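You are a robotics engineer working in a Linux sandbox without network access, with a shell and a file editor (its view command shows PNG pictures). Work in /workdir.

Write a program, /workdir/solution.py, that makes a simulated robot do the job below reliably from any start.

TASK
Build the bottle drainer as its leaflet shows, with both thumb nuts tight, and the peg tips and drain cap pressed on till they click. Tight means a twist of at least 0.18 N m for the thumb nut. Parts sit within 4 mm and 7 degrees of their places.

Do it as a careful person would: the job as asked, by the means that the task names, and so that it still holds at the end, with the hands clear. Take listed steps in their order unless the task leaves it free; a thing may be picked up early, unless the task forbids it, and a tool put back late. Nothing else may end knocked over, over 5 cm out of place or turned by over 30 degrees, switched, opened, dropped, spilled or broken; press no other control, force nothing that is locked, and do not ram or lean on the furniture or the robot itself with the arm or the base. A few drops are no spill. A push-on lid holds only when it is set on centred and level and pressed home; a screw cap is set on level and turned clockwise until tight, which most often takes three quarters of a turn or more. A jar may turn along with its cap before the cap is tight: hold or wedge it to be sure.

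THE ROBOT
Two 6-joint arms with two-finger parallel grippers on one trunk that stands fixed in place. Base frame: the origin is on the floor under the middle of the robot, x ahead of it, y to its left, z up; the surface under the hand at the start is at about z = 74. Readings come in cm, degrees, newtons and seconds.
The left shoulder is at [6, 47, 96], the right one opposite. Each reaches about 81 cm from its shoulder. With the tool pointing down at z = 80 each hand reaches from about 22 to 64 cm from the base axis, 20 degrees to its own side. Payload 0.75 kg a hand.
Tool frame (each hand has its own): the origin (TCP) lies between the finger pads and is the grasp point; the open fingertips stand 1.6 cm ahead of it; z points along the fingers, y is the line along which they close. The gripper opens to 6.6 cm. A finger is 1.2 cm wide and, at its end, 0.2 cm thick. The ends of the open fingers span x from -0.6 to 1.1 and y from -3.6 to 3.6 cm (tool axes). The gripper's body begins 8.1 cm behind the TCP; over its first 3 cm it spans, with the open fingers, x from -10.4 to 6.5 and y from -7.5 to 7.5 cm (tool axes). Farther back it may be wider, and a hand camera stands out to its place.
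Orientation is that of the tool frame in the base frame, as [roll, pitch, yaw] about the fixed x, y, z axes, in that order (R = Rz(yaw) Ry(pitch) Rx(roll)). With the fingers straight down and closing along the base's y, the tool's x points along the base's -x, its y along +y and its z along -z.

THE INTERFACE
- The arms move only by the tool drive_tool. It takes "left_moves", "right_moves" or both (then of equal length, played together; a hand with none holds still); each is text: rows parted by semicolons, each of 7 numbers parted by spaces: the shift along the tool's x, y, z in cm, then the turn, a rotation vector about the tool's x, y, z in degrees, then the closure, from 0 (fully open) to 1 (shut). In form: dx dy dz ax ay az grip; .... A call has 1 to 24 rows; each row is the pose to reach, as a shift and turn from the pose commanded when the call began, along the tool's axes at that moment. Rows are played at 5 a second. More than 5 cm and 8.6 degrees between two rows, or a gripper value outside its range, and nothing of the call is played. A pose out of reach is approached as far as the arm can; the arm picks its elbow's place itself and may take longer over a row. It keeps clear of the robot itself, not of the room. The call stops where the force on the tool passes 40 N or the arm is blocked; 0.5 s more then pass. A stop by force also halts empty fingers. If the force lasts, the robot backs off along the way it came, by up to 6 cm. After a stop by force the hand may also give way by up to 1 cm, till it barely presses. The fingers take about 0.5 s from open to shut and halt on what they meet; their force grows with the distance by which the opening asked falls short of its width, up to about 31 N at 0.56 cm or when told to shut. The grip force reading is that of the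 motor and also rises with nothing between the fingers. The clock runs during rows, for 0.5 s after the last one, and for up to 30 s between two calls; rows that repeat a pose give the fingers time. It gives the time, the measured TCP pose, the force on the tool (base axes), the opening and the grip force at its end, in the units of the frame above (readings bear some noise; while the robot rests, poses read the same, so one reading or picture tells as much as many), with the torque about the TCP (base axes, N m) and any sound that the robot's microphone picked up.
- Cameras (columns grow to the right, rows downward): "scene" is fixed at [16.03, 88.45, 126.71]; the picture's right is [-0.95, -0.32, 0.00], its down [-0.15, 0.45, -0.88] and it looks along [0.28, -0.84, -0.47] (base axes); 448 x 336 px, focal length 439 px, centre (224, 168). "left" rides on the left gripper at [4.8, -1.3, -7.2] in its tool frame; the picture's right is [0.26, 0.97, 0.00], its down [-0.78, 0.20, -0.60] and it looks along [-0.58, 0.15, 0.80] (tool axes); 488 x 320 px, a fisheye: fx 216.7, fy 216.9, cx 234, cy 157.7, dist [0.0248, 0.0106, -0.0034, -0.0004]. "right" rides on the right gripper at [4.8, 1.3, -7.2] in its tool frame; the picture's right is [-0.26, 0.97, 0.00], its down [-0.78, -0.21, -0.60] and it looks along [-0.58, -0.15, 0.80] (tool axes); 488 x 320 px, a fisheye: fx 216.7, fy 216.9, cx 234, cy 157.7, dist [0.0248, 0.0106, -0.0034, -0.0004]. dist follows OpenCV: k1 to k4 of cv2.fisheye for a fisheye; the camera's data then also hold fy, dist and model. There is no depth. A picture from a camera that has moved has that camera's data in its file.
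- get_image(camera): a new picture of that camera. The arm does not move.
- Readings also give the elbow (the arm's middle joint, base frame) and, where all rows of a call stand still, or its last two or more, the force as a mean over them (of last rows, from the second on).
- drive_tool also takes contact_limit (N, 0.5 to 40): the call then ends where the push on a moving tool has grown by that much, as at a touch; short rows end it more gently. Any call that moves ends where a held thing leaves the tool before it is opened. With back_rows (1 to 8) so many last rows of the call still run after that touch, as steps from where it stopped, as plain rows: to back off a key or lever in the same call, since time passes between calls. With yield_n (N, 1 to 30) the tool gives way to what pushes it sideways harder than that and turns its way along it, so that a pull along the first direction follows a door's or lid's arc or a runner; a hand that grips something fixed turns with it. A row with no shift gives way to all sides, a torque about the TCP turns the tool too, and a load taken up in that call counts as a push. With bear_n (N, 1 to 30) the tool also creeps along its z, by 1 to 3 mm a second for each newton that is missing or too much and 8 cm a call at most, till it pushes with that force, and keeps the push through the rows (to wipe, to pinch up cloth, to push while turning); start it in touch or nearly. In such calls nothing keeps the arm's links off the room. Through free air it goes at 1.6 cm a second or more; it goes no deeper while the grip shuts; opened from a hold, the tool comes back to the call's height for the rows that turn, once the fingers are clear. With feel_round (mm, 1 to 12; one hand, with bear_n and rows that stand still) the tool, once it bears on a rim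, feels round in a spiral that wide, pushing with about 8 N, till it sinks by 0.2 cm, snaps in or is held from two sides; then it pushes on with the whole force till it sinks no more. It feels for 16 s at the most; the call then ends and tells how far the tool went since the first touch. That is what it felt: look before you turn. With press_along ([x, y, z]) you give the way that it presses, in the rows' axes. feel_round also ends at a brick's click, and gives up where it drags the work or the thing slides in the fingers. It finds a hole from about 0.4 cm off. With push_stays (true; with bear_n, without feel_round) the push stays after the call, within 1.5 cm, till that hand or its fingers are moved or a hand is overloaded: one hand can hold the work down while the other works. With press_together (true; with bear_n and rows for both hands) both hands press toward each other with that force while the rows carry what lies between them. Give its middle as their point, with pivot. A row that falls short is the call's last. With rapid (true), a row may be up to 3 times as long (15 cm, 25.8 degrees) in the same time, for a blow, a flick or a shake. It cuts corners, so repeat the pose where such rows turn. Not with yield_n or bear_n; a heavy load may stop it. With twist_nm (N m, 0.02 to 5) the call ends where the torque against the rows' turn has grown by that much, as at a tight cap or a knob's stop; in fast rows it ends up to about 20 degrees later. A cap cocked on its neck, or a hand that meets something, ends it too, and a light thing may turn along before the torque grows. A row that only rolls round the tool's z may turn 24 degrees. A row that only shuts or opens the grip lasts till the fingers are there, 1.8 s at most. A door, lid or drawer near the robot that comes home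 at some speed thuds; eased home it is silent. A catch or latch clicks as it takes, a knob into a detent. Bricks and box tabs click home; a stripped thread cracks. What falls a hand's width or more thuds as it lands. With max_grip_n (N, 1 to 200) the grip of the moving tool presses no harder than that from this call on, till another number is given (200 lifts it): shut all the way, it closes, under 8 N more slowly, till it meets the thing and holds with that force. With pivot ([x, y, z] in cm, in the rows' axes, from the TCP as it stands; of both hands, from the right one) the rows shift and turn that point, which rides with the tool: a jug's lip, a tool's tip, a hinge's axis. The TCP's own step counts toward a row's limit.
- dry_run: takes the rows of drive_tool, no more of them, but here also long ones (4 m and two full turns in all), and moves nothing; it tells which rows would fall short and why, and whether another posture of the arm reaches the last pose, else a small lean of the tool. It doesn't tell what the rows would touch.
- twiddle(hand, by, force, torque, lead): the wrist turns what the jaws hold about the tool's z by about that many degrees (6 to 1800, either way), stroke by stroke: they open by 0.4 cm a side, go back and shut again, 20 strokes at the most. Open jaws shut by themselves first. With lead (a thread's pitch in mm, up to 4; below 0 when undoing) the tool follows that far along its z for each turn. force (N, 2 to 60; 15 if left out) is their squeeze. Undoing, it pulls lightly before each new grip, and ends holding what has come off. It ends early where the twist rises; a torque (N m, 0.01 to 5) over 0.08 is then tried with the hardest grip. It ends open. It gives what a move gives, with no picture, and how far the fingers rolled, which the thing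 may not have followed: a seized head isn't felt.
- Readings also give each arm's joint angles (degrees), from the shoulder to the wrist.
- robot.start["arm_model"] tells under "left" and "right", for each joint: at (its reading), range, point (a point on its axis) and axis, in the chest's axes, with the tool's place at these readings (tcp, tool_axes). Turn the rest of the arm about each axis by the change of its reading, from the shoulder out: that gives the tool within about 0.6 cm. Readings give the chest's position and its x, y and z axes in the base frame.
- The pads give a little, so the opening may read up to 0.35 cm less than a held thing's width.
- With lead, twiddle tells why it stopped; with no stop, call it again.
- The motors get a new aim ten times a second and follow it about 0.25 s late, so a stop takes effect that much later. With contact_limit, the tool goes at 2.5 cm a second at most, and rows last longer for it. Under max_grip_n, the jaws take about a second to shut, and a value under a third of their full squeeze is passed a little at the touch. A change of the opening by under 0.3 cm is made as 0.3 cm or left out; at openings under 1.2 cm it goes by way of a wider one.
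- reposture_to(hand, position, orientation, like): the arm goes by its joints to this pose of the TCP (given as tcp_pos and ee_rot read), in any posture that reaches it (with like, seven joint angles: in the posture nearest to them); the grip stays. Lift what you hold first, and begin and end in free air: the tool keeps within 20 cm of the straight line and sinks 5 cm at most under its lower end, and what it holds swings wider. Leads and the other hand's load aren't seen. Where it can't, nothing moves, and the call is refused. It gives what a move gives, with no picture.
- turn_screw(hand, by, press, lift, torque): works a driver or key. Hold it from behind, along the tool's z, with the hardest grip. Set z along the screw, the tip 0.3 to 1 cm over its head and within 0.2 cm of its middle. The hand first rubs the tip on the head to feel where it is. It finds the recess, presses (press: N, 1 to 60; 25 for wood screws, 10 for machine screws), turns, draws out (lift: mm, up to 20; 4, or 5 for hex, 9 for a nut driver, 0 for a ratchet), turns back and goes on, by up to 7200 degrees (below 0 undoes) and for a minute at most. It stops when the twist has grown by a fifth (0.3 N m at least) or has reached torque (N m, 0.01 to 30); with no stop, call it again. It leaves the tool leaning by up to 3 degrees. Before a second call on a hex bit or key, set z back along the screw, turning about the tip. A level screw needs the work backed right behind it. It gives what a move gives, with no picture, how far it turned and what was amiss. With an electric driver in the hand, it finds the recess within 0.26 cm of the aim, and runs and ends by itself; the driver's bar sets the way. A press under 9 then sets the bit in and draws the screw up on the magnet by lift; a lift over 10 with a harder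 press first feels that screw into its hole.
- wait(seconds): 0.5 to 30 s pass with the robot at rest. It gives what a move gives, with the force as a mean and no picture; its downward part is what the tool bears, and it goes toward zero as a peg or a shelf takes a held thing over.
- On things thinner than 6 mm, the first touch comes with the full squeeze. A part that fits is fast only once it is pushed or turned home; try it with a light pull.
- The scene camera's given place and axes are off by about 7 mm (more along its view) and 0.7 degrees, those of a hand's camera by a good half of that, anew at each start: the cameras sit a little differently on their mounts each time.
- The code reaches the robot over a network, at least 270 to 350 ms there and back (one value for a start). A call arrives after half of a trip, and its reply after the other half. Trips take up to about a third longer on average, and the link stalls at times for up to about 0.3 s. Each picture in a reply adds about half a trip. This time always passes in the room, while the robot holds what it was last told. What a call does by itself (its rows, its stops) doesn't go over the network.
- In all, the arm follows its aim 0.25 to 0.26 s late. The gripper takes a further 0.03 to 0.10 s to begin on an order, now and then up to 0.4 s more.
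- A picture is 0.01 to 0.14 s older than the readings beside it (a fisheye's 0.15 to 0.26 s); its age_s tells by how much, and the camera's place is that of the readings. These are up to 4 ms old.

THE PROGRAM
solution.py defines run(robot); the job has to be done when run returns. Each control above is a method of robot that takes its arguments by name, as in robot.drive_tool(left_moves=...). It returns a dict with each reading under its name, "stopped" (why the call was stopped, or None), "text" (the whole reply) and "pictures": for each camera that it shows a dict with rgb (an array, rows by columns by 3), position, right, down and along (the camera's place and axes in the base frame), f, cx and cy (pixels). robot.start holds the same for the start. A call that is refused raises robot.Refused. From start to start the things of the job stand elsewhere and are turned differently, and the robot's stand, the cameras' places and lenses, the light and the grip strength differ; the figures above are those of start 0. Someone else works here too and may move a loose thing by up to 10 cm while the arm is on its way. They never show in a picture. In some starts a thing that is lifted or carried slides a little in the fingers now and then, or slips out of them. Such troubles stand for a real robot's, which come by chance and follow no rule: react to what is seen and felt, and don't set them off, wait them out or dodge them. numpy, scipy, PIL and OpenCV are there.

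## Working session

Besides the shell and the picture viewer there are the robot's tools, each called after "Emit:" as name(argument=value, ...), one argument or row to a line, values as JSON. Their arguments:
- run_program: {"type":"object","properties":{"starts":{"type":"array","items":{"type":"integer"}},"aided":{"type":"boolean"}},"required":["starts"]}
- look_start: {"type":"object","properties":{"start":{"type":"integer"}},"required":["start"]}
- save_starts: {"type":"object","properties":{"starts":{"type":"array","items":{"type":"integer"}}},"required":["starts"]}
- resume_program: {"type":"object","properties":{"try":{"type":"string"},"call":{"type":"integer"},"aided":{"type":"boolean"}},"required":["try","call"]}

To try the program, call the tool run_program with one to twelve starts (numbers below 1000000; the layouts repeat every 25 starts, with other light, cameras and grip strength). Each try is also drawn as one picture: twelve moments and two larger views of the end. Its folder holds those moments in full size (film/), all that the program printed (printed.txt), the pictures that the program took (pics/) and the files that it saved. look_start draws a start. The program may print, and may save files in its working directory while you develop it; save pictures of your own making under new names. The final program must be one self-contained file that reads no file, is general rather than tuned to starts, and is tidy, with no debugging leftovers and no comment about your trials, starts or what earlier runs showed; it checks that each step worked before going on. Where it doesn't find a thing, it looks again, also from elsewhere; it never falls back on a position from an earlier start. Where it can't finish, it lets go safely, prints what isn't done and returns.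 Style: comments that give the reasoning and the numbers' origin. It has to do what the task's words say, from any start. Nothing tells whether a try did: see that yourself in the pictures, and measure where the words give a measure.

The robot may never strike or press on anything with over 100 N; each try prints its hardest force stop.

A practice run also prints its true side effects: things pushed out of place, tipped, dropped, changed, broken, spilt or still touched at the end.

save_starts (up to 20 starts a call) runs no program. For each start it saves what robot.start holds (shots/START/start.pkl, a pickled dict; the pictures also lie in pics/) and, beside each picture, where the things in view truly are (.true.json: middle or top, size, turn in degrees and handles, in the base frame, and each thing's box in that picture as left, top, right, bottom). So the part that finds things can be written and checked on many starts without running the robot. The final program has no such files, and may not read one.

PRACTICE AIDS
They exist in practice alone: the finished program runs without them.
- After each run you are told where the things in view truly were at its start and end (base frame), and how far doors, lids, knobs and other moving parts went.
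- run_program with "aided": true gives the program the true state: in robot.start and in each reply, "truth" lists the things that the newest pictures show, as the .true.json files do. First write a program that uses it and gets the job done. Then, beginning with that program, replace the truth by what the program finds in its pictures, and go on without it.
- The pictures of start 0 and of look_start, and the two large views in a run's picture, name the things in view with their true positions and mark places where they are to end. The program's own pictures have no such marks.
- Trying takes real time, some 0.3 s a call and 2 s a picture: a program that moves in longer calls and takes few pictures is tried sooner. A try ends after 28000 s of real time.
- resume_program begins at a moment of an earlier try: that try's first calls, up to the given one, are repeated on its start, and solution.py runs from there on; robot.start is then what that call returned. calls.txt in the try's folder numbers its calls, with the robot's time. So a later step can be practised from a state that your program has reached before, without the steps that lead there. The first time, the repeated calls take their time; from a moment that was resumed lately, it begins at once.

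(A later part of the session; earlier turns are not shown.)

```bash
cd /workdir; cat src/i_plan.py src/j_hands.py
```

```text
# ---------------------------------------------------------------- grasps
# A grasp is the tool's pose in the part's frame. The shoulders stand so far apart that the hands reach most
# of the table only leaning, so each kind has grasps with many leans; a negative one has the camera on top.
LEANS = np.arange(-60, 81, 5.0)


def pinch(at, floor, lean, depth):
    """Fingers that close along the y axis of a frame on its z axis, and reach down to the height floor.

    Their tips, 1.8 cm wide, reach so far past the axis that it runs through their lowest corner, but at most depth.
    """
    c, s = np.cos(np.radians(lean)), abs(np.sin(np.radians(lean)))
    beyond = np.minimum(np.maximum(0.9 * c / (s + 1e-9), 0.9), depth)
    return at @ shift(0, 0, floor + beyond * c + 0.9 * s) @ attitude(lean, 0, 0) @ shift(0, 0, beyond - 1.7)


class Handling:
    """How a kind is held and fitted.

    spots: (frame, floor, width, extra cost) of its pinches; places: its poses on the base; entry: how far above
    its place it first meets its seat; depth: as for pinch, small for a low part, which only the fingers' ends touch.
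    """

    def __init__(self, spots, places=(), entry=0.0, depth=1.7):
        self.places, self.entry = list(places), entry
        self.grasps = np.concatenate([pinch(at, floor, LEANS, depth) for at, floor, _, _ in spots])
        self.widths = np.repeat([width for _, _, width, _ in spots], len(LEANS))
        self.costs = np.concatenate([cost + (LEANS / 55) ** 2 + 0.25 * (LEANS < 0) for *_, cost in spots])


HERE, ACROSS = np.eye(4), turn('z', 90)
HANDLING = {
    BASE: Handling([(shift(*xy, 0) @ turn('z', yaw), 1.3, 2.15, 0) for xy in PEG_SOCKETS[0][::2]
                    for yaw in range(0, 360, 20)]),
    CAP: Handling([(HERE, 0.4, 2.4, 0), (HERE, 0.8, 2.4, 0.4)], [shift(*SPOUT[0][0], 1.4)], 1.25, 0.85),
    POST: Handling([(HERE, floor, 1.2, 0) for floor in (12.5, 10, 7.5)]
                   + [(turn('z', yaw), 15.2, 0.6, 2) for yaw in range(0, 90, 15)],
                   [shift(*xy, FLOOR) for xy in POST_SOCKETS[0]], 3.4),
    BAR: Handling([(shift(x, 0, 0), 0.2, 1.4, (x / 6) ** 2) for x in range(-6, 7, 2)],
                  [shift(0, POST_SOCKETS[0][0][1], FLOOR + 15)], 2.0),
    NUT: Handling([(HERE, 0.35, 2.8, 0)], [shift(*xy, FLOOR + 16) for xy in POST_SOCKETS[0]], 1.05, 0.65),
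    BOX: Handling([(ACROSS @ shift(x, 0, 0), 4.6, 5.2, abs(x) / 6) for x in (-2.2, 0, 2.2)],
                  [shift(*SEAT[0][0], FLOOR)], 1.3),
    DIVIDER: Handling([(ACROSS @ shift(x, 0, 0), floor, 0.4, abs(x) / 6) for x in (-1.8, 0, 1.8) for floor in (6.4, 3.5)],
                      [shift(*SEAT[0][0], FLOOR + 0.35)], 6.85),
    HOOP: Handling([(shift(0, 0, 8.5) @ turn('x', swing), -0.6, 1.2, (swing / 45) ** 2) for swing in range(-45, 46, 15)]
                   + [(shift(x, 0, 0), 6.7, 0.6, 2) for x in (-3.5, 3.5)],
                   [shift(x, -2.495, FLOOR) @ ACROSS for x, _ in HOOP_SOCKETS[0][::2]], 1.7),
    PEG: Handling([(HERE, 10, 1.2, 0.3), (HERE, 8.6, 1.2, 0), (HERE, 5.5, 1.2, 0.1)],
                  [shift(*xy, FLOOR) for xy in PEG_SOCKETS[0]], 2.5),
    TIP: Handling([(HERE, 0.4, 1.9, 0)], [shift(*xy, FLOOR + 11.8) for xy in PEG_SOCKETS[0]], 1.1, 1.0),
}
ORDER = CAP, POST, BAR, NUT, BOX, DIVIDER, HOOP, PEG, TIP  # the leaflet's steps
AWKWARD = 3.2  # the cost of a hold that leans far and has hardly any room
WIDE, AJAR = 1.8, 0.9  # how much wider than a part the fingers open to take it, and to let it go
Leg = namedtuple('Leg', 'arm number grasp width start end')  # one arm carries a part from a pose to another


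class Planner(Rig):
    """Chooses arms, grasps and meeting places by their cost: little lean, room to spare, joints off their limits."""

    @staticmethod
    def grasps(arm, kind):
        """A kind's grasps, with the one that the hand has as it was last measured."""
        grasps = HANDLING[kind].grasps.copy()
        if arm.held and arm.held.kind is kind:
            grasps[arm.leg.number] = inv(arm.grasp)
        return grasps

    def holds(self, arm, kind, T, solid, taking, rise=3.0, step=15):
        """Costs of all grasps (columns) on a part at T, for each turn that leaves it looking the same (rows)."""
        handling = HANDLING[kind]
        poses = T @ turn('z', np.arange(0, 360, kind.period or step))
        tools = poses[:, None] @ self.grasps(arm, kind)
        q = arm.solve(np.array([tools, shift(rise * EZ) @ tools] + [tools @ shift(-2 * EZ)] * (taking and step > 3)))
        slack = arm.slack(q).min(0)
        cost, good = np.full(slack.shape, np.inf), slack > (0.5 if taking else 2)
        for width in set(handling.widths[good.any(0)]):
            these = good & (handling.widths == width)
            gap = self.clearance(arm, q[:, these].reshape(-1, 6), solid, width + (WIDE if taking else AJAR))
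            gap = gap.reshape(len(q), -1)
            cost[these] = np.where(gap.min(0) > (0.15 if step > 3 else -0.2),
                                   (0.6 / (np.maximum(gap, -0.2) + 0.3)).mean(0) + 4 / (slack[these] + 3), np.inf)
        if taking and not kind.period and step > 3 and good.any() and cost.min() == np.inf:  # there may be a narrow gap
            return self.holds(arm, kind, T, solid, taking, rise, 3)
        return cost + handling.costs + self.whim * self.dice.random(len(handling.costs)), poses

    def best_holds(self, arm, kind, T, solid, taking, rise=3.0):
        """For each grasp its least cost over the part's turns, and the part's pose that goes with it."""
        cost, poses = self.holds(arm, kind, T, solid, taking, rise)
        return cost.min(0), poses[cost.argmin(0)]

    def takes(self, arm, thing, solid):
        """The best holds on a thing where it lies; once it is in a hand, there is only the hold it has."""
        if thing.pose is not None:
            return self.best_holds(arm, thing.kind, thing.pose, solid, True)
        cost = np.full(len(HANDLING[thing.kind].costs), np.inf)
        if arm.held is thing:
            cost[arm.leg.number] = 0
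        return cost, [None] * len(cost)

    def free_spots(self, thing, near, count, keep_out=()):
        """Poses on the mat, nearest to a point first, with room for a small part and the fingers round it."""
        x, y = grid(np.arange(-18.5, 17), np.arange(-35, 36))
        spots = apply(self.scene.mat, np.c_[x, y, 0 * x])
        solid = Solid(self.scene.pieces([thing]) + list(keep_out))
        room = 2.2 + thing.kind.solid.halves[0, :2].max()
        spots = spots[(solid.distance(spots + 0.3 * EZ, 9.0) > room) & (solid.distance(spots + 7 * EZ, 9.0) > room + 2)]
        chosen = []
        for spot in spots[np.argsort(norm(spots[:, :2] - near[:2]))]:
            if len(chosen) < count and all(norm(spot - other[:3, 3]) > 4 for other in chosen):
                chosen.append(shift(spot))
        return chosen

    def route(self, thing, goal, rise):
        """The cheapest way to bring a thing to a goal: (cost, legs).

        Two legs meet on the table if the part is small, else in the air.
        """
        kind, solid = thing.kind, self.obstacles(but=[thing])
        handling = HANDLING[kind]
        takes = {arm: self.takes(arm, thing, solid) for arm in self.arms}
        puts = {arm: self.best_holds(arm, kind, goal, solid, False, rise) for arm in self.arms}

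        def leg(arm, take, put):
            k = np.argmin(take[0] + put[0])
            return take[0][k] + put[0][k], [Leg(arm, k, handling.grasps[k], handling.widths[k], take[1][k], put[1][k])]

        best = min((leg(arm, takes[arm], puts[arm]) for arm in self.arms), key=lambda route: route[0])
        if best[0] > 3.5 and kind.height < 3 and kind.period == 0:
            for k, spot in enumerate(self.free_spots(thing, np.array([34, goal[1, 3] / 3]), 25)):
                if k > 5 and best[0] < np.inf:
                    break
                first = min((leg(arm, takes[arm], self.best_holds(arm, kind, spot, solid, False))
                             for arm in self.arms), key=lambda route: route[0])
                second = min((leg(arm, self.best_holds(arm, kind, spot, solid, True), puts[arm])
                              for arm in self.arms), key=lambda route: route[0])
                best = min(best, (0.8 + 0.2 * first[0] + second[0], first[1] + second[1]), key=lambda route: route[0])
        elif best[0] > 4 and kind is not BASE:
            for giver in self.arms:
                best = min(best, self.hand_over_route(kind, giver, takes[giver], puts[self.other(giver)], solid),
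                           key=lambda route: route[0])
        return best if best[0] < np.inf else (np.inf, [])

    def hand_over_route(self, kind, giver, take, put, solid):
        """The best two grasps that leave room for each other, and a pose in the air where both arms reach them."""
        handling, taker = HANDLING[kind], self.other(giver)
        turns, width = turn('z', np.arange(0, 360, kind.period or 90)), handling.widths[0]
        first, second, way = grid(np.flatnonzero(take[0] < np.inf), np.flatnonzero(put[0] < np.inf), np.arange(len(turns)))
        best = np.inf, []
        if not len(first):
            return best
        given, taken = self.grasps(giver, kind)[first], turns[way] @ handling.grasps[second]
        balls = hand(taker.sign, width + WIDE)[1]
        gap = hand(giver.sign, width)[0].distance(
            apply(inv(given) @ taken, balls[:, :3]), 4.0, balls[:, 3] + ramp(-balls[:, 2], 0, 8) * 1.5).min(1)
        cost = np.where(gap > 0.7, 2.5 + 0.4 * take[0][first] + 1.5 * put[0][second] + 0.5 / (abs(gap) + 0.1), np.inf)
        x, y, height, yaw = grid((34, 40), (-8, 0, 8), (6, 12, 18), np.arange(0, 360, 15))
        meetings = flat(x, y, yaw, height)
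        for k in [k for k in np.argsort(cost)[:25] if cost[k] < np.inf]:
            if cost[k] + 0.3 > best[0]:
                break
            q = [arm.solve(np.array([tool, tool @ shift(-5 * EZ)]))
                 for arm, tool in ((giver, meetings @ given[k]), (taker, meetings @ taken[k]))]
            slack = np.minimum(giver.slack(q[0]), taker.slack(q[1])).min(0)
            good = np.flatnonzero(slack > 3)
            if len(good):
                room = np.minimum(self.clearance(giver, q[0][0, good], solid, width + WIDE, kind, inv(given[k])),
                                  self.clearance(taker, q[1][0, good], solid, width + WIDE))
                total = np.where(room > 3, cost[k] + 4 / slack[good] + height[good] / 60, np.inf)
                if total.min() < best[0]:
                    T, i, j = meetings[good[total.argmin()]], first[k], second[k]
                    best = total.min(), [
                        Leg(giver, i, given[k], handling.widths[i], take[1][i], T),
                        Leg(taker, j, handling.grasps[j], handling.widths[j], T @ turns[way[k]], put[1][j])]
        return best

    def cost_later(self, thing, T, base):
        """The cost of taking a thing from T once all that comes before it is built on the base at that pose."""
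        built = [piece for kind in ORDER[:ORDER.index(thing.kind)] for place in HANDLING[kind].places
                 for piece in kind.solid.at(base @ place)]
        solid = Solid(self.obstacles(but=[thing] + self.scene.built()).pieces + BASE.solid.at(base) + built)
        return min(self.holds(arm, thing.kind, T, solid, True)[0].min() for arm in self.arms)

    def parking(self, thing, base, keep_out):
        """A route to a free spot from which the thing can be taken easily when its turn comes."""
        routes = []
        for spot in self.free_spots(thing, np.array([34, thing.pose[1, 3]]), 12, keep_out):
            if len(routes) < 3 and (later := self.cost_later(thing, spot, base)) < AWKWARD:
                cost, legs = self.route(thing, spot, 2)
                routes += [(cost + 2 * later, legs)] * bool(legs)
        return min(routes, key=lambda route: route[0], default=(np.inf, []))[1]

    def base_goal(self):
        """Where to slide the base so that the hands reach it better, what lies in that way, and the way's space."""
        scene, best = self.scene, (np.inf,)
        start = scene.base.pose
        others = [thing for thing in scene.things if thing not in scene.built() and thing.holder is None]
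        for pull, side in zip(*grid(np.arange(0, 25), np.arange(-4, 5))):
            goal = shift(-pull, side, 0) @ start
            if abs(side) > pull / 3 or goal[0, 3] - RIM[2][1] < scene.mat[0, 3] - MAT.solid.halves[0, 0] + 2:
                continue
            space = Solid(block(*RIM[2], 0, 3, shift(-pull * f, side * f, 0) @ start) for f in (0.3, 0.65, 1))
            still = Solid([block(*RIM[2], 0, 3, start)])
            met = []
            for thing in others:
                balls = apply(thing.pose, thing.kind.balls[:, :3]), 4.0, thing.kind.balls[:, 3]
                if space.distance(*balls).min() < min(1.6, still.distance(*balls).min() - 0.1):
                    met.append(thing)
            if all(thing.kind in (CAP, NUT, TIP, BOX) for thing in met):
                cost = max(norm(goal[:2, 3] - arm.shoulder[:2]) for arm in self.arms)
                best = min(best, (max(cost - 55, 0) ** 2 / 15 + len(met) + 0.05 * pull + 1.5 * (pull > 0), goal, met, space.pieces),
                           key=lambda choice: choice[0])
        return best[1:]
# ---------------------------------------------------------------- handling parts

class Hands(Planner):
    """Takes, carries and lets go of parts."""
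    last_place = None  # where a hand last went for something

    def stand_off(self, arm, tool, solid, width):
        """The best pose near a grip to come from or go to, with the open fingers sliding in their own plane."""
        angle, length = grid(np.arange(-60, 61, 15), (4, 5, 7, 10))
        ways = -length[:, None] * (tool @ turn('y', angle))[:, :3, 2]
        q = arm.solve(shift(np.linspace(ways / 8, ways, 8)) @ tool)
        gap = self.clearance(arm, q.reshape(-1, 6), solid, width).reshape(8, -1)
        merit = (10 * np.minimum(gap.min(0), 0.3) + np.minimum(gap[-1], 1.5) + np.minimum(arm.slack(q).min(0), 0)
                 - 0.1 * abs(length - 5) - abs(angle) / 100 + 0.5 * ways[:, 2] / length)
        return shift(ways[merit.argmax()]) @ tool

    def fit_held(self, arm, pictures, slip):
        """Fit the part in a hand. It may have slid down between the fingers, or swung about the line between them."""
        kind, cover = arm.held.kind, Solid(self.scene.pieces())
        pivot = arm.tool() @ turn('y', heading(arm.tool()[2, 2::-2]))  # its z points up
        sizes = 0.3, 0.2, 0.3, 0.8, 4, 6 if arm.leg.width == 0.6 else 1.2  # held by a stud or wire, it may spin
        guesses = [shift(-drop * EZ) for drop in np.arange(0, min(kind.height / 3, 3), 0.9)]
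        guesses += [pivot @ turn('y', swing) @ inv(pivot) for swing in (-14, 14)]
        fits = [fit_thing(kind, guess @ arm.part(), pictures, sizes, pivot, cover, slip) for guess in guesses]
        say('held', np.array([fit[1] for fit in fits])) if max(fit[1] for fit in fits[1:]) > fits[0][1] + 0.02 else 0  # DEV
        return max(fits, key=lambda fit: fit[1] + 0.04 * (fit is fits[0])) + (pivot,)

    def take(self, thing, leg, giver=None):
        """Look at a part from close by, then grip it where it is seen."""
        arm, kind, width = leg.arm, thing.kind, leg.width + WIDE
        self.last_place = leg.start[:3, 3]
        tool = leg.start @ leg.grasp
        off = self.stand_off(arm, tool, self.obstacles(giver and arm), width)
        q, way_back = arm.solve(np.array([off, tool])), (off - tool)[:3, 3]
        if not giver:
            self.make_room(arm, q, width)
        arm.jaws(width, rows=0)
        self.travel(arm, q[0], rest=2)
        picture = self.snap(arm)
        if giver:
            seen, share = self.fit_held(giver, [picture], 1.0)[:2]
            T, giver.grasp = seen @ inv(giver.part()) @ leg.start, inv(giver.tool()) @ seen
        elif kind is BASE:
            T, share = self.scene.base.pose, picture.share
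        else:
            T, share, _ = fit_thing(kind, leg.start, [picture], thing.play(), None, Solid(self.scene.pieces([thing])))
        trace('take', kind, [picture], T, 'share', share, 'off', six(inv(leg.start) @ T))  # DEV
        tool = T @ leg.grasp
        if share < sure(kind):
            raise Failed('the %s is not where it was' % kind.name)
        if self.clearance(arm, arm.solve(tool[None]), self.obstacles(arm, [thing]), width) < -0.45:
            raise Failed('there is no room to grip the %s' % kind.name)
        arm.slide(shift(0.5 * way_back) @ tool, 0.7)
        arm.creep(tool, 0.5)
        arm.grip(kind, leg.width)
        arm.leg = leg
        arm.grasp = shift((inv(arm.tool()) @ tool)[:3, 3] * (1, 0, 1)) @ inv(leg.grasp)  # the fingers centre it
        say('gripped', arm.width, six(inv(arm.tool()) @ tool)[:3])  # DEV

    def lift(self, thing, leg):
        """Draw a part straight up: at least 3 cm, which frees it from its rack, and up to 6.5 cm where the arm can."""
        arm = leg.arm
        arm.held, thing.origin, thing.pose = thing, thing.pose, None
        q = arm.solve(shift(np.arange(0.5, 6.6, 0.5)[:, None] * leg.start[:3, 2]) @ arm.tool(arm.goal))
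        gap = self.clearance(arm, q, self.obstacles(arm), leg.width)
        good = (arm.slack(q) > 0) & (gap > min(gap[5], 2) - 0.1) | (np.arange(len(q)) < 6)
        arm.follow(q[:good.cumprod().sum()])

    def let_go(self, arm, thing):
        """Open the fingers a little and draw the hand off the thing."""
        width = arm.width + 0.1 + AJAR
        solid = Solid(self.obstacles(arm, [thing]).pieces + thing.kind.solid.at(arm.part()))
        arm.jaws(width)
        arm.held = None
        arm.slide(self.stand_off(arm, arm.tool(arm.goal), solid, width), 0.8, rest=1)

    def hand_over(self, thing, first, second):
        giver = first.arm
        q = giver.solve(first.end @ inv(giver.grasp))
        self.make_room(giver, [q], first.width, thing.kind, giver.grasp)
        self.travel(giver, q)
        self.take(thing, second._replace(start=giver.part() @ inv(first.end) @ second.start), giver)
        second.arm.held = thing
        self.let_go(giver, thing)

    def set_down(self, thing, leg):
        arm, tool = leg.arm, leg.end @ inv(leg.arm.grasp)
        self.make_room(arm, [arm.solve(tool)], leg.width + AJAR)
        self.travel(arm, arm.solve(shift(1.5 * EZ) @ tool))
        arm.slide(shift(-0.05 * EZ) @ tool, 0.4, rest=1)
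        self.let_go(arm, thing)
        thing.pose, thing.holder = leg.end, None

    def fetch(self, thing, legs):
        """Follow a route until the part is in the hand of its last leg."""
        if not legs:
            raise Failed('no hand can take the %s there' % thing.kind.name)
        if thing.pose is not None:
            self.take(thing, legs[0])
            self.lift(thing, legs[0])
        if len(legs) == 2 and legs[0].end[2, 3] > TABLE + 1:
            self.hand_over(thing, *legs)
        elif len(legs) == 2:
            self.set_down(thing, legs[0])
            self.fetch(thing, legs[1:])
        return legs[-1]

    def put_away(self, arm):
        """Set the part in a hand down: where it lay, or on a free spot of the mat."""
        thing = arm.held
        spots = self.free_spots(thing, np.array([36, 15 * arm.sign]), 10)
        if thing.holder is None and self.scene.is_free(thing.kind, thing.origin):
            spots.insert(0, thing.origin)
        legs = next((legs for spot in spots if (legs := self.route(thing, spot, 2)[1])), [])
        self.set_down(thing, self.fetch(thing, legs))
        self.last_place = thing.pose[:3, 3]

    def slide_base(self):
        """Draw the base nearer by one of its sockets, after moving small parts out of its way."""
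        goal, in_the_way, space = self.base_goal()
        base = self.scene.base
        if displacement(goal, base.pose) < 1:
            return
        for thing in in_the_way:
            self.set_down(thing, self.fetch(thing, self.parking(thing, goal, space)))
        legs = self.route(base, goal, 3)[1]
        if not legs:
            return
        leg, = legs
        self.take(base, leg)
        self.make_room(leg.arm, leg.arm.line(goal @ leg.grasp, 2), leg.width)
        leg.arm.slide(goal @ leg.grasp, 0.4)
        self.base_touched()
        moved = leg.arm.tool() @ leg.arm.grasp
        self.stands[-1] = np.r_[moved[:2, 3], heading(moved[:3, 0])]
        self.scene.move_base(flat(*self.stands[-1]))
        leg.arm.follow([leg.arm.q])
        self.let_go(leg.arm, base)
        for roll in (60, -60):
            self.look_down(leg.arm, *moved[:2, 3], roll)
            self.snap(leg.arm, searching=True)
        say('slid', goal[:2, 3], moved[:2, 3], heading(moved[:3, 0]), self.stands[-2:])  # DEV

    def bring_forward(self):
        """Move the small parts that the finished rail would cut off."""
        base = self.scene.base.pose
        for thing in self.scene.of(NUT) + self.scene.of(BOX) + self.scene.of(TIP):
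            if self.cost_later(thing, thing.pose, base) > AWKWARD + 1 and (legs := self.parking(thing, base, ())):
                self.set_down(thing, self.fetch(thing, legs))
```

```bash
cd /workdir; cat src/e_parts.py src/h_rig.py; cat dev/e6.py; cat dev/dbg.py
```

```text
# ---------------------------------------------------------------- the parts
# Each part's frame lies in the middle of its foot, z up as it is fitted. Sizes were measured in close pictures.

class Kind:
    """A kind of thing: its colour, its shape, and the turn about z after which it looks the same (0: any)."""

    def __init__(self, name, colour, period, pieces):
        self.name, self.colour, self.period, self.solid = name, colour, period, Solid(pieces)
        self.balls = self.solid.balls(0.5)
        self.height = (self.solid.frames[:, 2, 3] + (abs(self.solid.frames[:, 2, :3]) * self.solid.halves).sum(1)).max()


ALONG_X = turn('y', 90)
BASE = Kind('base', None, 360, [block(16, 10, 0, FLOOR)]
            + [rod(outer - 0.04, 0, top, shift(*xy, 0)) for places, top, outer, _ in (HOOP_SOCKETS, PEG_SOCKETS, SPOUT)
               for xy in places]
            + [block(1.1, 1.1, 0, POST_SOCKETS[1], shift(*xy, 0)) for xy in POST_SOCKETS[0]]
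            + [block(0.18, outer[1 - k % 2], 0, top, shift(*places[0], 0) @ turn('z', 90 * k)
                     @ shift(outer[k % 2] - 0.22, 0, 0)) for places, top, outer, _ in (SEAT, RIM) for k in range(4)])
CAP = Kind('drain cap', 'red', 0, [rod(1.2, 0, 1.8)])
POST = Kind('square post', 'metal', 90, [block(0.6, 0.6, 0, 15), rod(0.3, 15, 17)])
BAR = Kind('cross bar', 'green', 180, [block(12, 0.7, 0, 1)] + [rod(1.1, 0, 1, shift(x, 0, 0)) for x in (-12, 12)])
NUT = Kind('thumb nut', 'dark', 0, [rod(1.4, 0.45, 1.45), rod(0.8, 0, 0.45), rod(0.31, 1.45, 1.46)])
BOX = Kind('cutlery box', 'blue', 180, [block(2.6, 3.6, 0, 0.3)]
           + [block(0.15, 3.6, 0, 7.2, shift(x, 0, 0)) for x in (-2.45, 2.45)]
           + [block(2.6, 0.15, 0, 7.2, shift(0, y, 0)) for y in (-3.45, 3.45)])
DIVIDER = Kind('divider', 'orange', 180, [block(0.2, 3.2, 0, 8.2), block(0.2, 2.4, 8.2, 9)])
HOOP = Kind('saucer hoop', 'metal', 180, [rod(0.6, -1.5, 1.5, shift(0, 0, 8.5) @ ALONG_X),
                                          rod(0.3, -2.3, 2.3, shift(0, 0, 8.5) @ ALONG_X)]
            + [rod(0.3, 0, 7.0, shift(x, 0, 0)) for x in (-3.75, 3.75)]
            + [rod(0.3, -0.45, 0.45, shift(side * 2.25, 0, 7.0) @ turn('y', side * bend) @ shift(0, 0, 1.5) @ ALONG_X)
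               for side in (-1, 1) for bend in (15, 45, 75)])
PEG = Kind('bottle peg', 'green', 0, [rod(0.6, 0, 11.5), rod(0.4, 11.5, 12.9)])
TIP = Kind('peg tip', 'yellow', 0, [rod(0.95, 0, 2.2)])
MAT = Kind('mat', 'mat', 180, [block(19, 37, -0.1, 0)])
RACK = Kind('rack', 'wood', 180, [block(5.5, 8.4, 0, 2.4)])
STAND = Kind('stand', 'wood', 180, [block(2.7, 3.2, 0, 2.4)])
TRUNK = Solid([block(15.2, 60, 0, 93)])
# ---------------------------------------------------------------- moving and looking

GAZE = unit(np.array([-0.27, 0, 1]))  # from the camera to the free part of its picture, just past the fingertips
FINE = 3, 3, 2, 1.5, 1, 0.8  # spreads for a fit of the base from a good guess
BASE_FOUND = 0.5  # true fits of the base meet 0.5 to 0.9 of its edges, false ones under 0.45


def displacement(a, b):
    """About how far the base's ends move from one of its poses to another."""
    return norm(six(inv(a) @ b) * (1, 1, 0, 0, 0, 0.25))


class Rig:
    """Both arms in the scene: free ways for them, and pictures that keep them calibrated."""

    def __init__(self, robot):
        self.robot = robot
        self.arms = [Arm(robot, 'left'), Arm(robot, 'right')]
        self.scene = Scene()
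        self.sightings, self.stands = [], []
        self.whim, self.dice = 0.0, np.random.default_rng(1)  # after a failure, chance varies the views and the grasps

    def other(self, arm):
        return self.arms[arm is self.arms[0]]

    def obstacles(self, arm=None, but=()):
        """All that an arm could meet; without an arm, all but the arms."""
        pieces = self.scene.room() + self.scene.pieces(but)
        if arm:
            other = self.other(arm)
            pieces += other.pieces()
            if other.held and other.held not in but:
                pieces += other.held.kind.solid.at(other.part())
        return Solid(pieces)

    @staticmethod
    def clearance(arm, path, solid, width, kind=None, grasp=None):
        centres, radii = arm.balls(path, width, kind, grasp)
        return solid.distance(centres, 4.0, radii).min(1)

    def find_way(self, arm, goal, margin):
        """Joint angles that lead to the goal, directly or out, across and in, closer together near things."""
        solid, ends = self.obstacles(arm), np.array([arm.goal, goal])
        bulk = max(arm.width, OPENING * (1 - arm.closure)), arm.held and arm.held.kind, arm.grasp
        at_ends = self.clearance(arm, ends, solid, *bulk)
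        if at_ends[1] < -0.3:
            return None

        def leg(a, b):
            path = np.linspace(a, b, int(span(a, b) / 1.2) + 2)
            gap = self.clearance(arm, path, solid, *bulk)
            needed = np.minimum((at_ends - 0.15 + 0.08 * min(margin, 2) * span(path[:, None], ends)).min(1), margin)
            return np.c_[path, gap] if (gap >= needed).all() and (arm.slack(path) >= min(arm.slack(ends).min(), 0) - 1).all() else None

        def exits(q):
            yield leg(q, q)
            for rise in (4, 9, 15, 23):
                straight = np.clip(arm.solve(shift(rise * EZ) @ arm.tool(q)), JOINT_LOW, JOINT_HIGH)
                swung = q - (0, np.degrees(rise / norm(arm.tool(q)[:3, 3] - arm.shoulder)), 0, 0, 0, 0)
                back = np.clip(arm.solve(arm.tool(q) @ shift(-rise * EZ)), JOINT_LOW, JOINT_HIGH)
                aslant = arm.solve(shift(apply(turn('z', np.arange(0, 360, 60)), (3 + rise / 3, 0, rise))) @ arm.tool(q))
                ways = [leg(q, end) for end in (straight, swung, back)]
                if all(way is None for way in ways):
                    ways = [leg(q, end) for end in aslant]
                yield from (way for way in ways if way is not None)

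        way = leg(*ends)
        if way is None:
            pairs = sorted(product(exits(ends[0]), exits(ends[1])),
                           key=lambda pair: 1.2 * sum(map(len, pair)) + span(pair[0][-1, :6], pair[1][-1, :6]))
            way = next((np.r_[up, across, down[::-1]] for up, down in pairs
                        if (across := leg(up[-1, :6], down[-1, :6])) is not None), None)
        if way is None:
            return None
        # The arm cuts corners by a part of a row's length, so rows are no longer than the room to spare.
        return spaced(way[:, :6], span(way[1:, :6], way[:-1, :6]) / np.clip(1.3 * way[1:, 6], 1, 5))

    def travel(self, arm, goal, rest=0, alone=False):
        """Bring an arm to joint angles by a free way, if need be by way of home or after sending the other one there."""
        other = self.other(arm)
        way = self.find_way(arm, goal, 3.5) if arm.held else None  # a part may come to hang lower than it was taken
        way = self.find_way(arm, goal, 2.0) if way is None else way
        if way is None and not alone and not other.held and span(other.goal, self.home(other)) > 3:
            for margin in (2.0, 0.6, 0.15):
                if (aside := self.find_way(other, self.home(other), margin)) is not None:
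                    other.follow(aside)
                    way = self.find_way(arm, goal, 2.0)
                    break
        for margin in (0.6, 0.15):
            way = self.find_way(arm, goal, margin) if way is None else way
        if way is not None:
            arm.follow(way, rest)
        elif min(span(arm.goal, self.home(arm)), span(goal, self.home(arm))) > 3:
            self.travel(arm, self.home(arm), 0, alone)
            self.travel(arm, goal, rest, alone)
        else:
            raise Failed('no free way for the %s arm' % arm.side)

    @staticmethod
    def home(arm):
        """Before its own shoulder and high up, where an arm is in nobody's way."""
        return arm.solve(shift(33, 50 * arm.sign, 106) @ attitude(0, 0, 0))

    def make_room(self, arm, path, *bulk):
        """Send the other arm home unless it is well clear of this one along a path."""
        other = self.other(arm)
        if self.clearance(arm, np.array(path), Solid(other.pieces()), *bulk).min() < 3:
            self.travel(other, self.home(other))

    def snap(self, arm, searching=False, anywhere=False):
        """Take a picture. If the base shows in it, it corrects the calibration and the camera's own pose.

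        Unless searching, the step in hand was planned for the base where it stood, and fails if that has moved.
        """
        scene, picture = self.scene, Picture(arm)
        picture.free = free_pixels(picture)
        picture.other_arm = self.other(arm).pieces()
        held = [piece for each in self.arms if each.held for piece in each.held.kind.solid.at(each.part())]
        cover, before = Solid(scene.pieces([scene.base]) + held + picture.other_arm), scene.base.pose
        if anywhere:
            T, share, information = spot_base(picture)
        else:
            guess, seek = inv(picture.camera) @ before, seek_base if scene.mat is None else chase_base
            hidden = partial(Solid(cover.at(inv(before))).hides, margin=0.15)
            T, share, information = fit_base(picture, guess, FINE, hidden)
            if 0 <= share < BASE_FOUND and (sought := seek(picture, guess, hidden))[1] > max(share + 0.1, BASE_FOUND):
                T, share, information = sought
        picture.share = share
        if share > (BASE_FOUND + 0.05 if anywhere else 0.3):
            found = picture.camera @ T
            if not self.stands or scene.mat is not None and share > BASE_FOUND and displacement(before, found) > 0.6:
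                self.stands.append(np.r_[found[:2, 3], heading(found[:3, 0])])
            picture.sighting = T, sighting_weights(information)
            self.sightings.append((arm, picture.q, len(self.stands) - 1, *picture.sighting))
            calibrate(self.arms, self.sightings, self.stands)
            scene.move_base(flat(*self.stands[-1]))
            if not searching and displacement(before, scene.base.pose) > 2:
                raise Failed('the base has been moved')
        self.settle([picture])
        return picture

    def settle(self, pictures):
        """Bring the cameras' poses up to date with the calibration, and each in line with its own view of the base."""
        for picture in pictures:
            picture.camera = picture.arm.tool(picture.q) @ picture.arm.eye()
            if picture.sighting:
                seen, weights = picture.sighting
                miss = six(inv(picture.camera) @ self.scene.base.pose @ inv(seen))
                if norm(weights @ miss) < 15:
                    picture.camera = picture.camera @ pose(MODEL_NOISE ** 2 * (weights.T @ weights @ miss))

    def base_touched(self):
        """The base lies loose, so after each touch its stand is measured anew."""
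        self.stands.append(self.stands[-1].copy())

    def look_down(self, arm, x, y, roll, tilt=0, swing=0, height=98):
        """Look at a spot of the table from above all things, leaning as far as the reach asks for."""
        x, y, roll = (x, y, roll) + self.whim * self.dice.uniform(-1, 1, 3) * (4, 4, 20)
        spot = np.array([x, y, TABLE])
        R = attitude(np.arange(tilt, 85, 3), heading(spot - arm.shoulder) + swing, roll)
        gaze, eye = apply(R, GAZE), apply(R, arm.eye()[:3, 3])
        T = shift(spot - eye - gaze * (height + eye[:, 2:] - TABLE) / np.maximum(-gaze[:, 2:], 0.2)) @ R
        q = arm.solve(T)
        good = (arm.slack(q) > 2) & (T[:, 0, 3] > 22) & (self.clearance(arm, q, self.obstacles(), OPENING) > 2)
        if good.any():
            self.make_room(arm, q[good][:1], OPENING)
            self.travel(arm, q[good][0], rest=2)
        return good.any()

    def survey(self):
        """Find the base, calibrate both arms on it from many postures, and find the parts in the same pictures."""
        pictures = []
        for arm in self.arms:
            arm.reposture(self.home(arm))
            arm.goal = arm.q
        for arm in self.arms:
            s = arm.sign
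            for x, y, roll, height in ((56, 0, 0, 106), (52, 6, -70, 102), (52, 6, 70, 102)):
                self.look_down(arm, x, s * y, s * roll, height=height)
                pictures.append(self.snap(arm, searching=True, anywhere=True))
            if not any(sighting[0] is arm for sighting in self.sightings):
                raise Failed('the base was not found')
            x0, y0, _ = self.stands[0]
            for x, y, roll, tilt, swing in (
                    (-4, 10, 140, 0, 0), (-24, 12, 100, 0, 0), (-22, 36, 60, 0, 0), (0, 34, 90, 0, 0),
                    (12, 30, 10, 0, 0), (12, 8, 20, 0, 0), (-5, 8, 0, 30, 35), (-12, 4, 0, 0, 0),
                    (-26, 14, 0, 0, 0), (-20, 36, 0, 10, 0), (-4, 30, -20, 20, 0), (6, 32, -80, 0, 0),
                    (-5, 8, -30, 30, -35), (-14, 20, -90, 0, 0), (-4, 10, -140, 0, 0), (10, 6, -120, 0, 0)):
                if self.look_down(arm, x0 + x, y0 + s * y, s * roll, tilt, s * swing):
                    pictures.append(self.snap(arm, searching=True))
            self.travel(arm, self.home(arm))
        self.settle(pictures)
        for arm in self.arms:
            balance(arm, [picture for picture in pictures if picture.arm is arm], self.scene.base.pose)
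        self.scene.survey(pictures)
        self.pictures = pictures  # DEV

    def observe(self, arm, points, earlier=(), busy=(), but=()):
        """A close picture of some points, from as far round from the earlier pictures' sides as can be.

        The hand keeps clear of the pieces in busy as well: where the other arm is going to be.
        """
        middle = points.mean(0)
        tilt, swing, roll, distance = grid(np.arange(0, 76, 15), np.arange(-100, 101, 20), np.arange(-135, 136, 45),
                                           (20, 25, 32, 42))
        R = attitude(tilt, heading(middle - arm.shoulder) + swing, roll)
        eyes = middle - distance[:, None] * apply(R, GAZE)
        q = arm.solve(shift(eyes - apply(R, arm.eye()[:3, 3])) @ R)
        q, eyes, distance = (each[(arm.slack(q) > 2) & (eyes[:, 2] > TABLE + 14)] for each in (q, eyes, distance))
        solid, sight = self.obstacles(arm), unit(eyes - middle)
        # A view tells the place across its line of sight: add up what all views tell, and judge the weakest way.
        told = sum((np.eye(3) - np.outer(unit(v), unit(v))) * (20 / norm(v)) ** 2
                   for v in (picture.camera[:3, 3] - middle for picture in earlier))
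        shown = 1 - np.mean([self.obstacles(arm, but).hides(eyes, point) for point in points], 0)
        told = told + (np.eye(3) - sight[:, :, None] * sight[:, None]) * ((20 * shown / distance) ** 2)[:, None, None]
        cost = np.log(np.trace(inv(told + 0.05 * np.eye(3)), axis1=1, axis2=2)) - shown + 0.003 * span(q, arm.goal)
        cost += sum(ramp(norm(eyes - picture.camera[:3, 3]), 8, 0) for picture in earlier)
        q = q[np.argsort(cost + 0.3 * self.whim * self.dice.random(len(q)))]
        free = ((self.clearance(arm, q, solid, OPENING) > 3)
                & (self.clearance(arm, q, Solid(self.other(arm).pieces() + list(busy)), OPENING) > 3))
        if not free.any():
            raise Failed('no place to look from')
        arm.jaws(OPENING, rows=0)
        self.travel(arm, q[free][0], rest=2, alone=True)
        return self.snap(arm)
import traceback
def run(robot):
    robot,start=begin(robot); t0=time.time(); watch(robot.start)
    try:
        if start<24: J=resume(Job,robot,start)
        else: J=Job(robot); J.survey(); keep(J,'survey.pkl'); say('surveyed',len(J.scene.things)); del J.pictures
        J.build(); say('DONE',J.undone)
    except Exception: say(traceback.format_exc()[-700:])
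    print(len(J.scene.built()),'T %.0f cpu %.0f mem %d'%(time.time()-t0,time.process_time(),__import__('resource').getrusage(0).ru_maxrss//1024))
# dev-only logging, appended after the sources
import sys, os, time, pickle
np.set_printoptions(precision=2, suppress=True, linewidth=220)
cv2.setNumThreads(1)
class Spy:
    def __init__(s, robot):
        s._r = robot; s.start = robot.start; s.Refused = robot.Refused; s.n = 0; s.t = 0; s.truth = robot.start.get('truth'); s.calls = open('spy.pkl', 'wb')
    def __getattr__(s, name):
        f = getattr(s._r, name)
        def g(**kw):
            s.n += 1
            try: o = f(**kw)
            except s.Refused as e:
                say('REFUSED', name, e); raise
            s.t = o.get('t', s.t); s.truth = o.get('truth') or s.truth; watch(o)
            if name != 'get_image':
                extra = [l for l in o['text'].split('\n') if not l.startswith(('left_', 'right_', 'chest', 't:', 'stops so far')) and 'joints allow' not in l]
                if extra: say('  !', [l.replace('; the commanded pose is now the measured one', ' (reset)') for l in extra])
            pickle.dump((s.n, name, kw, {k: v for k, v in o.items() if k not in ('pictures', 'text')}), s.calls); s.calls.flush()
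            return o
        return g
SPY = None; OUT = None
def say(*a):
    if OUT is None: print(*a)
    else: print('[%d %.0fs c%.0f]' % (SPY.n, SPY.t, time.process_time()), *['%.2f' % x if isinstance(x, float) else x for x in a], file=OUT, flush=True)
def begin(robot):
    global SPY, OUT
    OUT = open('out.txt', 'w'); SPY = Spy(robot); return SPY, int(os.getcwd().split('start')[-1])
Arm.__getstate__ = lambda s: {k: v for k, v in s.__dict__.items() if k != 'robot'}
def wr(f, im): cv2.imwrite(f if '/' in f else '/workdir/v/' + f, np.ascontiguousarray(im[..., ::-1]) if im.ndim == 3 else im)
def tile(ims, c):
    ims = list(ims) + [0 * ims[0]] * (-len(ims) % c); return np.vstack([np.hstack(ims[i:i + c]) for i in range(0, len(ims), c)])
def load_data(run):
    arms, pics, S, st = pickle.load(open(f'/workdir/runs/{run}/data.pkl', 'rb'))
    for p in pics: p.camera = p.arm.tool(p.q) @ p.arm.eye(); p.free = free_pixels(p)
    return arms, pics, S, st
def gam(im, g=.7): return (255 * (im / 255.) ** g).astype(np.uint8)
def crop(p, P, half, size=300, items=(), up=EZ):
    """pinhole close-up of world point P (half = half width in cm), with edges of (solid, T) drawn"""
    e = p.camera[:3, 3]; z = unit(P - e); x = unit(np.cross(z, up)); y = np.cross(z, x); d = norm(P - e)
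    v, u = (np.mgrid[:size, :size] + .5) / size * 2 * half - half
    uv = p.pixels(P + u[..., None] * x + v[..., None] * y).astype(np.float32)
    im = gam(cv2.remap(p.rgb, uv, None, cv2.INTER_CUBIC))
    for solid, T in items:
        E, o = solid.edges(apply(inv(T), e), half / size * 16); W = apply(T, E[:, 0]) - e
        for w, oo in zip(W, o):
            c = (np.array([w @ x, w @ y]) / (w @ z) * d + half) / (2 * half) * size - .5
            if abs(c).max() < 2000: cv2.circle(im, tuple(np.int32(c * 16)), 12, (255, 0, 255) if oo else (0, 255, 255), -1, cv2.LINE_AA, 4)
    return im
def refit_survey(s):
    arms, pics, S, st = load_data(f'007_start{s}'); pics = [p for p in pics if p.tag in ('first', 'survey')]
    S = [(a, q, i, T @ shift(0, 0, .1), w) for a, q, i, T, w in S]; calibrate(arms, S, st)
    for p in pics: p.camera = p.arm.tool(p.q) @ p.arm.eye()
    sc = Scene(); sc.base = Thing(BASE, flat(*st[0])); sc.things.append(sc.base); sc.survey(pics)
    return arms, pics, S, st, sc
def _kind(n): return [k for k in globals().values() if isinstance(k, Kind) and k.name == n][0]
Kind.__reduce__ = lambda s: (_kind, (s.name,))
Rig.__getstate__ = Arm.__getstate__
Picture.__getstate__ = lambda s: {**s.__dict__, 'free': None if s.free is None else s.free.astype(bool)}
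def _ps(s, d):
    s.__dict__.update(d)
    if s.free is not None: s.free = s.free.astype(np.float32)
Picture.__setstate__ = _ps
def keep(o, f): pickle.dump(o, open(f, 'wb'))
def survey_pics(s):
    arms, S, st, sc = pickle.load(open(f'/workdir/v/survey{s}.pkl', 'rb'))
    if s >= 12: return pickle.load(open(f'/workdir/runs/009_start{s}/survey.pkl', 'rb')).pictures, sc
    pics = [p for p in load_data(f'007_start{s}')[1] if p.tag in ('first', 'survey')]
    for p in pics: p.arm = arms[p.arm.side == 'right']; p.camera = p.arm.tool(p.q) @ p.arm.eye()
    return pics, sc
Picture.other_arm = None
TR = [0]
def trace(tag, kind, pictures, T, *a):
    TR[0] += 1; say('#%d' % TR[0], tag, kind.name, 'base', [int(100 * getattr(p, 'share', 0)) for p in pictures], *a)
    if OUT is not None:
        os.makedirs('tr', exist_ok=True); keep((tag, kind, pictures, T), 'tr/%d.pkl' % TR[0])
def show_trace(run, ns, size=240, cols=6, f='a.png', draw=True):
    ims = []
    for n in ns:
        r, n = n if isinstance(n, tuple) else (run, n)
        tag, kind, pics, T = pickle.load(open(f'/workdir/runs/{r}/tr/{n}.pkl', 'rb'))
        for p in pics:
            im = crop(p, apply(T, kind.height * .3 * EZ), 15 if kind is BAR else kind.height * .6 + 2.5, size, [(kind.solid, T)] if draw else [])
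            cv2.putText(im, f'{n} {tag} {p.arm.side[0]}', (3, 14), 0, .45, (255, 255, 0), 1); ims.append(im)
    wr(f, tile(ims, cols))
def resume(cls, robot, s):
    job = cls(robot); old, S, st, job.scene = pickle.load(open(f'/workdir/v/survey{s}.pkl', 'rb')); job.stands = st[:1]
    for a, o in zip(job.arms, old): a.errors = o.errors; a.reposture(job.home(a)); a.goal = a.q
    job.sightings = [(job.arms[x[0].side == 'right'],) + tuple(x[1:]) for x in S]
    job.scene.missing = []
    for t in job.scene.things: t.origin = t.pose
    return job
def true_rel(name, P, base):
    """truth of the thing of that name nearest to P, against the true base"""
    b = [t for t in SPY.truth or [] if t['name'] == 'drainer base']; c = [t for t in SPY.truth or [] if name in t['name']]
    if not b or not c: return None
    t = min(c, key=lambda t: norm(np.array(t['centre']) - P)); return base[:3, :3].T @ (np.array(t['centre']) - b[0]['centre'] + (0, 0, 2.2)), t['yaw'] - b[0]['yaw'], t['tilt'], t['foot_top_z']
def replay(run):
    """per call: side, aims of rows, measured q, reply"""
    f = open(f'/workdir/runs/{run}/spy.pkl', 'rb'); aim = {}; out = []
    def q_of(side, pos, rot):
        T = shift(np.array(pos) - (6, 47 if side == 'left' else -47, 96)); T[:3, :3] = Rotation.from_euler('xyz', rot, degrees=True).as_matrix(); return joints(T)
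    while True:
        try: n, name, kw, o = pickle.load(f)
        except EOFError: return out
        if name == 'reposture_to': aim[kw['hand']] = q_of(kw['hand'], kw['position'], kw['orientation'])
        if name == 'drive_tool':
            side = 'left' if 'left_moves' in kw else 'right'; rows = np.array([r.split() for r in kw[side + '_moves'].split(';')], float)
            aims = np.r_[[aim[side]], joints(links(aim[side])[2] @ pose(rows[:, :6]))]; aim[side] = aims[-1]
            out.append((n, side, aims, q_of(side, o[side + '_tcp_pos'], o[side + '_ee_rot']), o))
def legs_text(legs): return '+'.join('%s%.0f' % (l.arm.side[0].upper(), between((l.end @ l.grasp)[:3, 2], -EZ)) + ('s' if l.width == .6 else '') for l in legs)
def true_off(thing, base):
    r = true_rel(thing.kind.name, thing.middle(), base)
    if r is None: return None
    d = r[0] - apply(inv(base), thing.middle())
    return (d, r[2]) if norm(d) < 2.5 else None
KNOWN = {}
def watch(o):
    """tell of things that turn up at a new place, away from the hands"""
    for t in o.get('truth') or []:
        c = np.array(t['centre']); K = KNOWN.setdefault(t['name'], [])
        if all(norm(c - k) > 1 for k in K):
            K.append(c); d = min(norm(c - o[s + '_tcp_pos']) for s in ('left', 'right') if s + '_tcp_pos' in o) if 'left_tcp_pos' in o else -1
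            n = {'saucer hoop': 4, 'bottle peg': 4, 'peg tip': 4, 'square post': 2, 'thumb nut': 2}.get(t['name'], 1)
            if len(K) > n and t['foot_top_z'][0] < 74.7: say('TRUTH', t['name'], c, 'tilt', t['tilt'], 'yaw', t['yaw'], 'hand %.0f' % d)

class Enough(Exception): pass
NTROUBLE = [0]
def troubled(job, step, trouble):
    import traceback
    say('TROUBLE', step.__name__, trouble, [f.name for f in traceback.extract_tb(trouble.__traceback__)[1:]][:5]); NTROUBLE[0] += 1
    if OUT is not None:
        keep((job.arms, job.scene), 'fail%d.pkl' % SPY.n)
        if NTROUBLE[0] > 6 or SPY.t > 3600: raise Enough()
```

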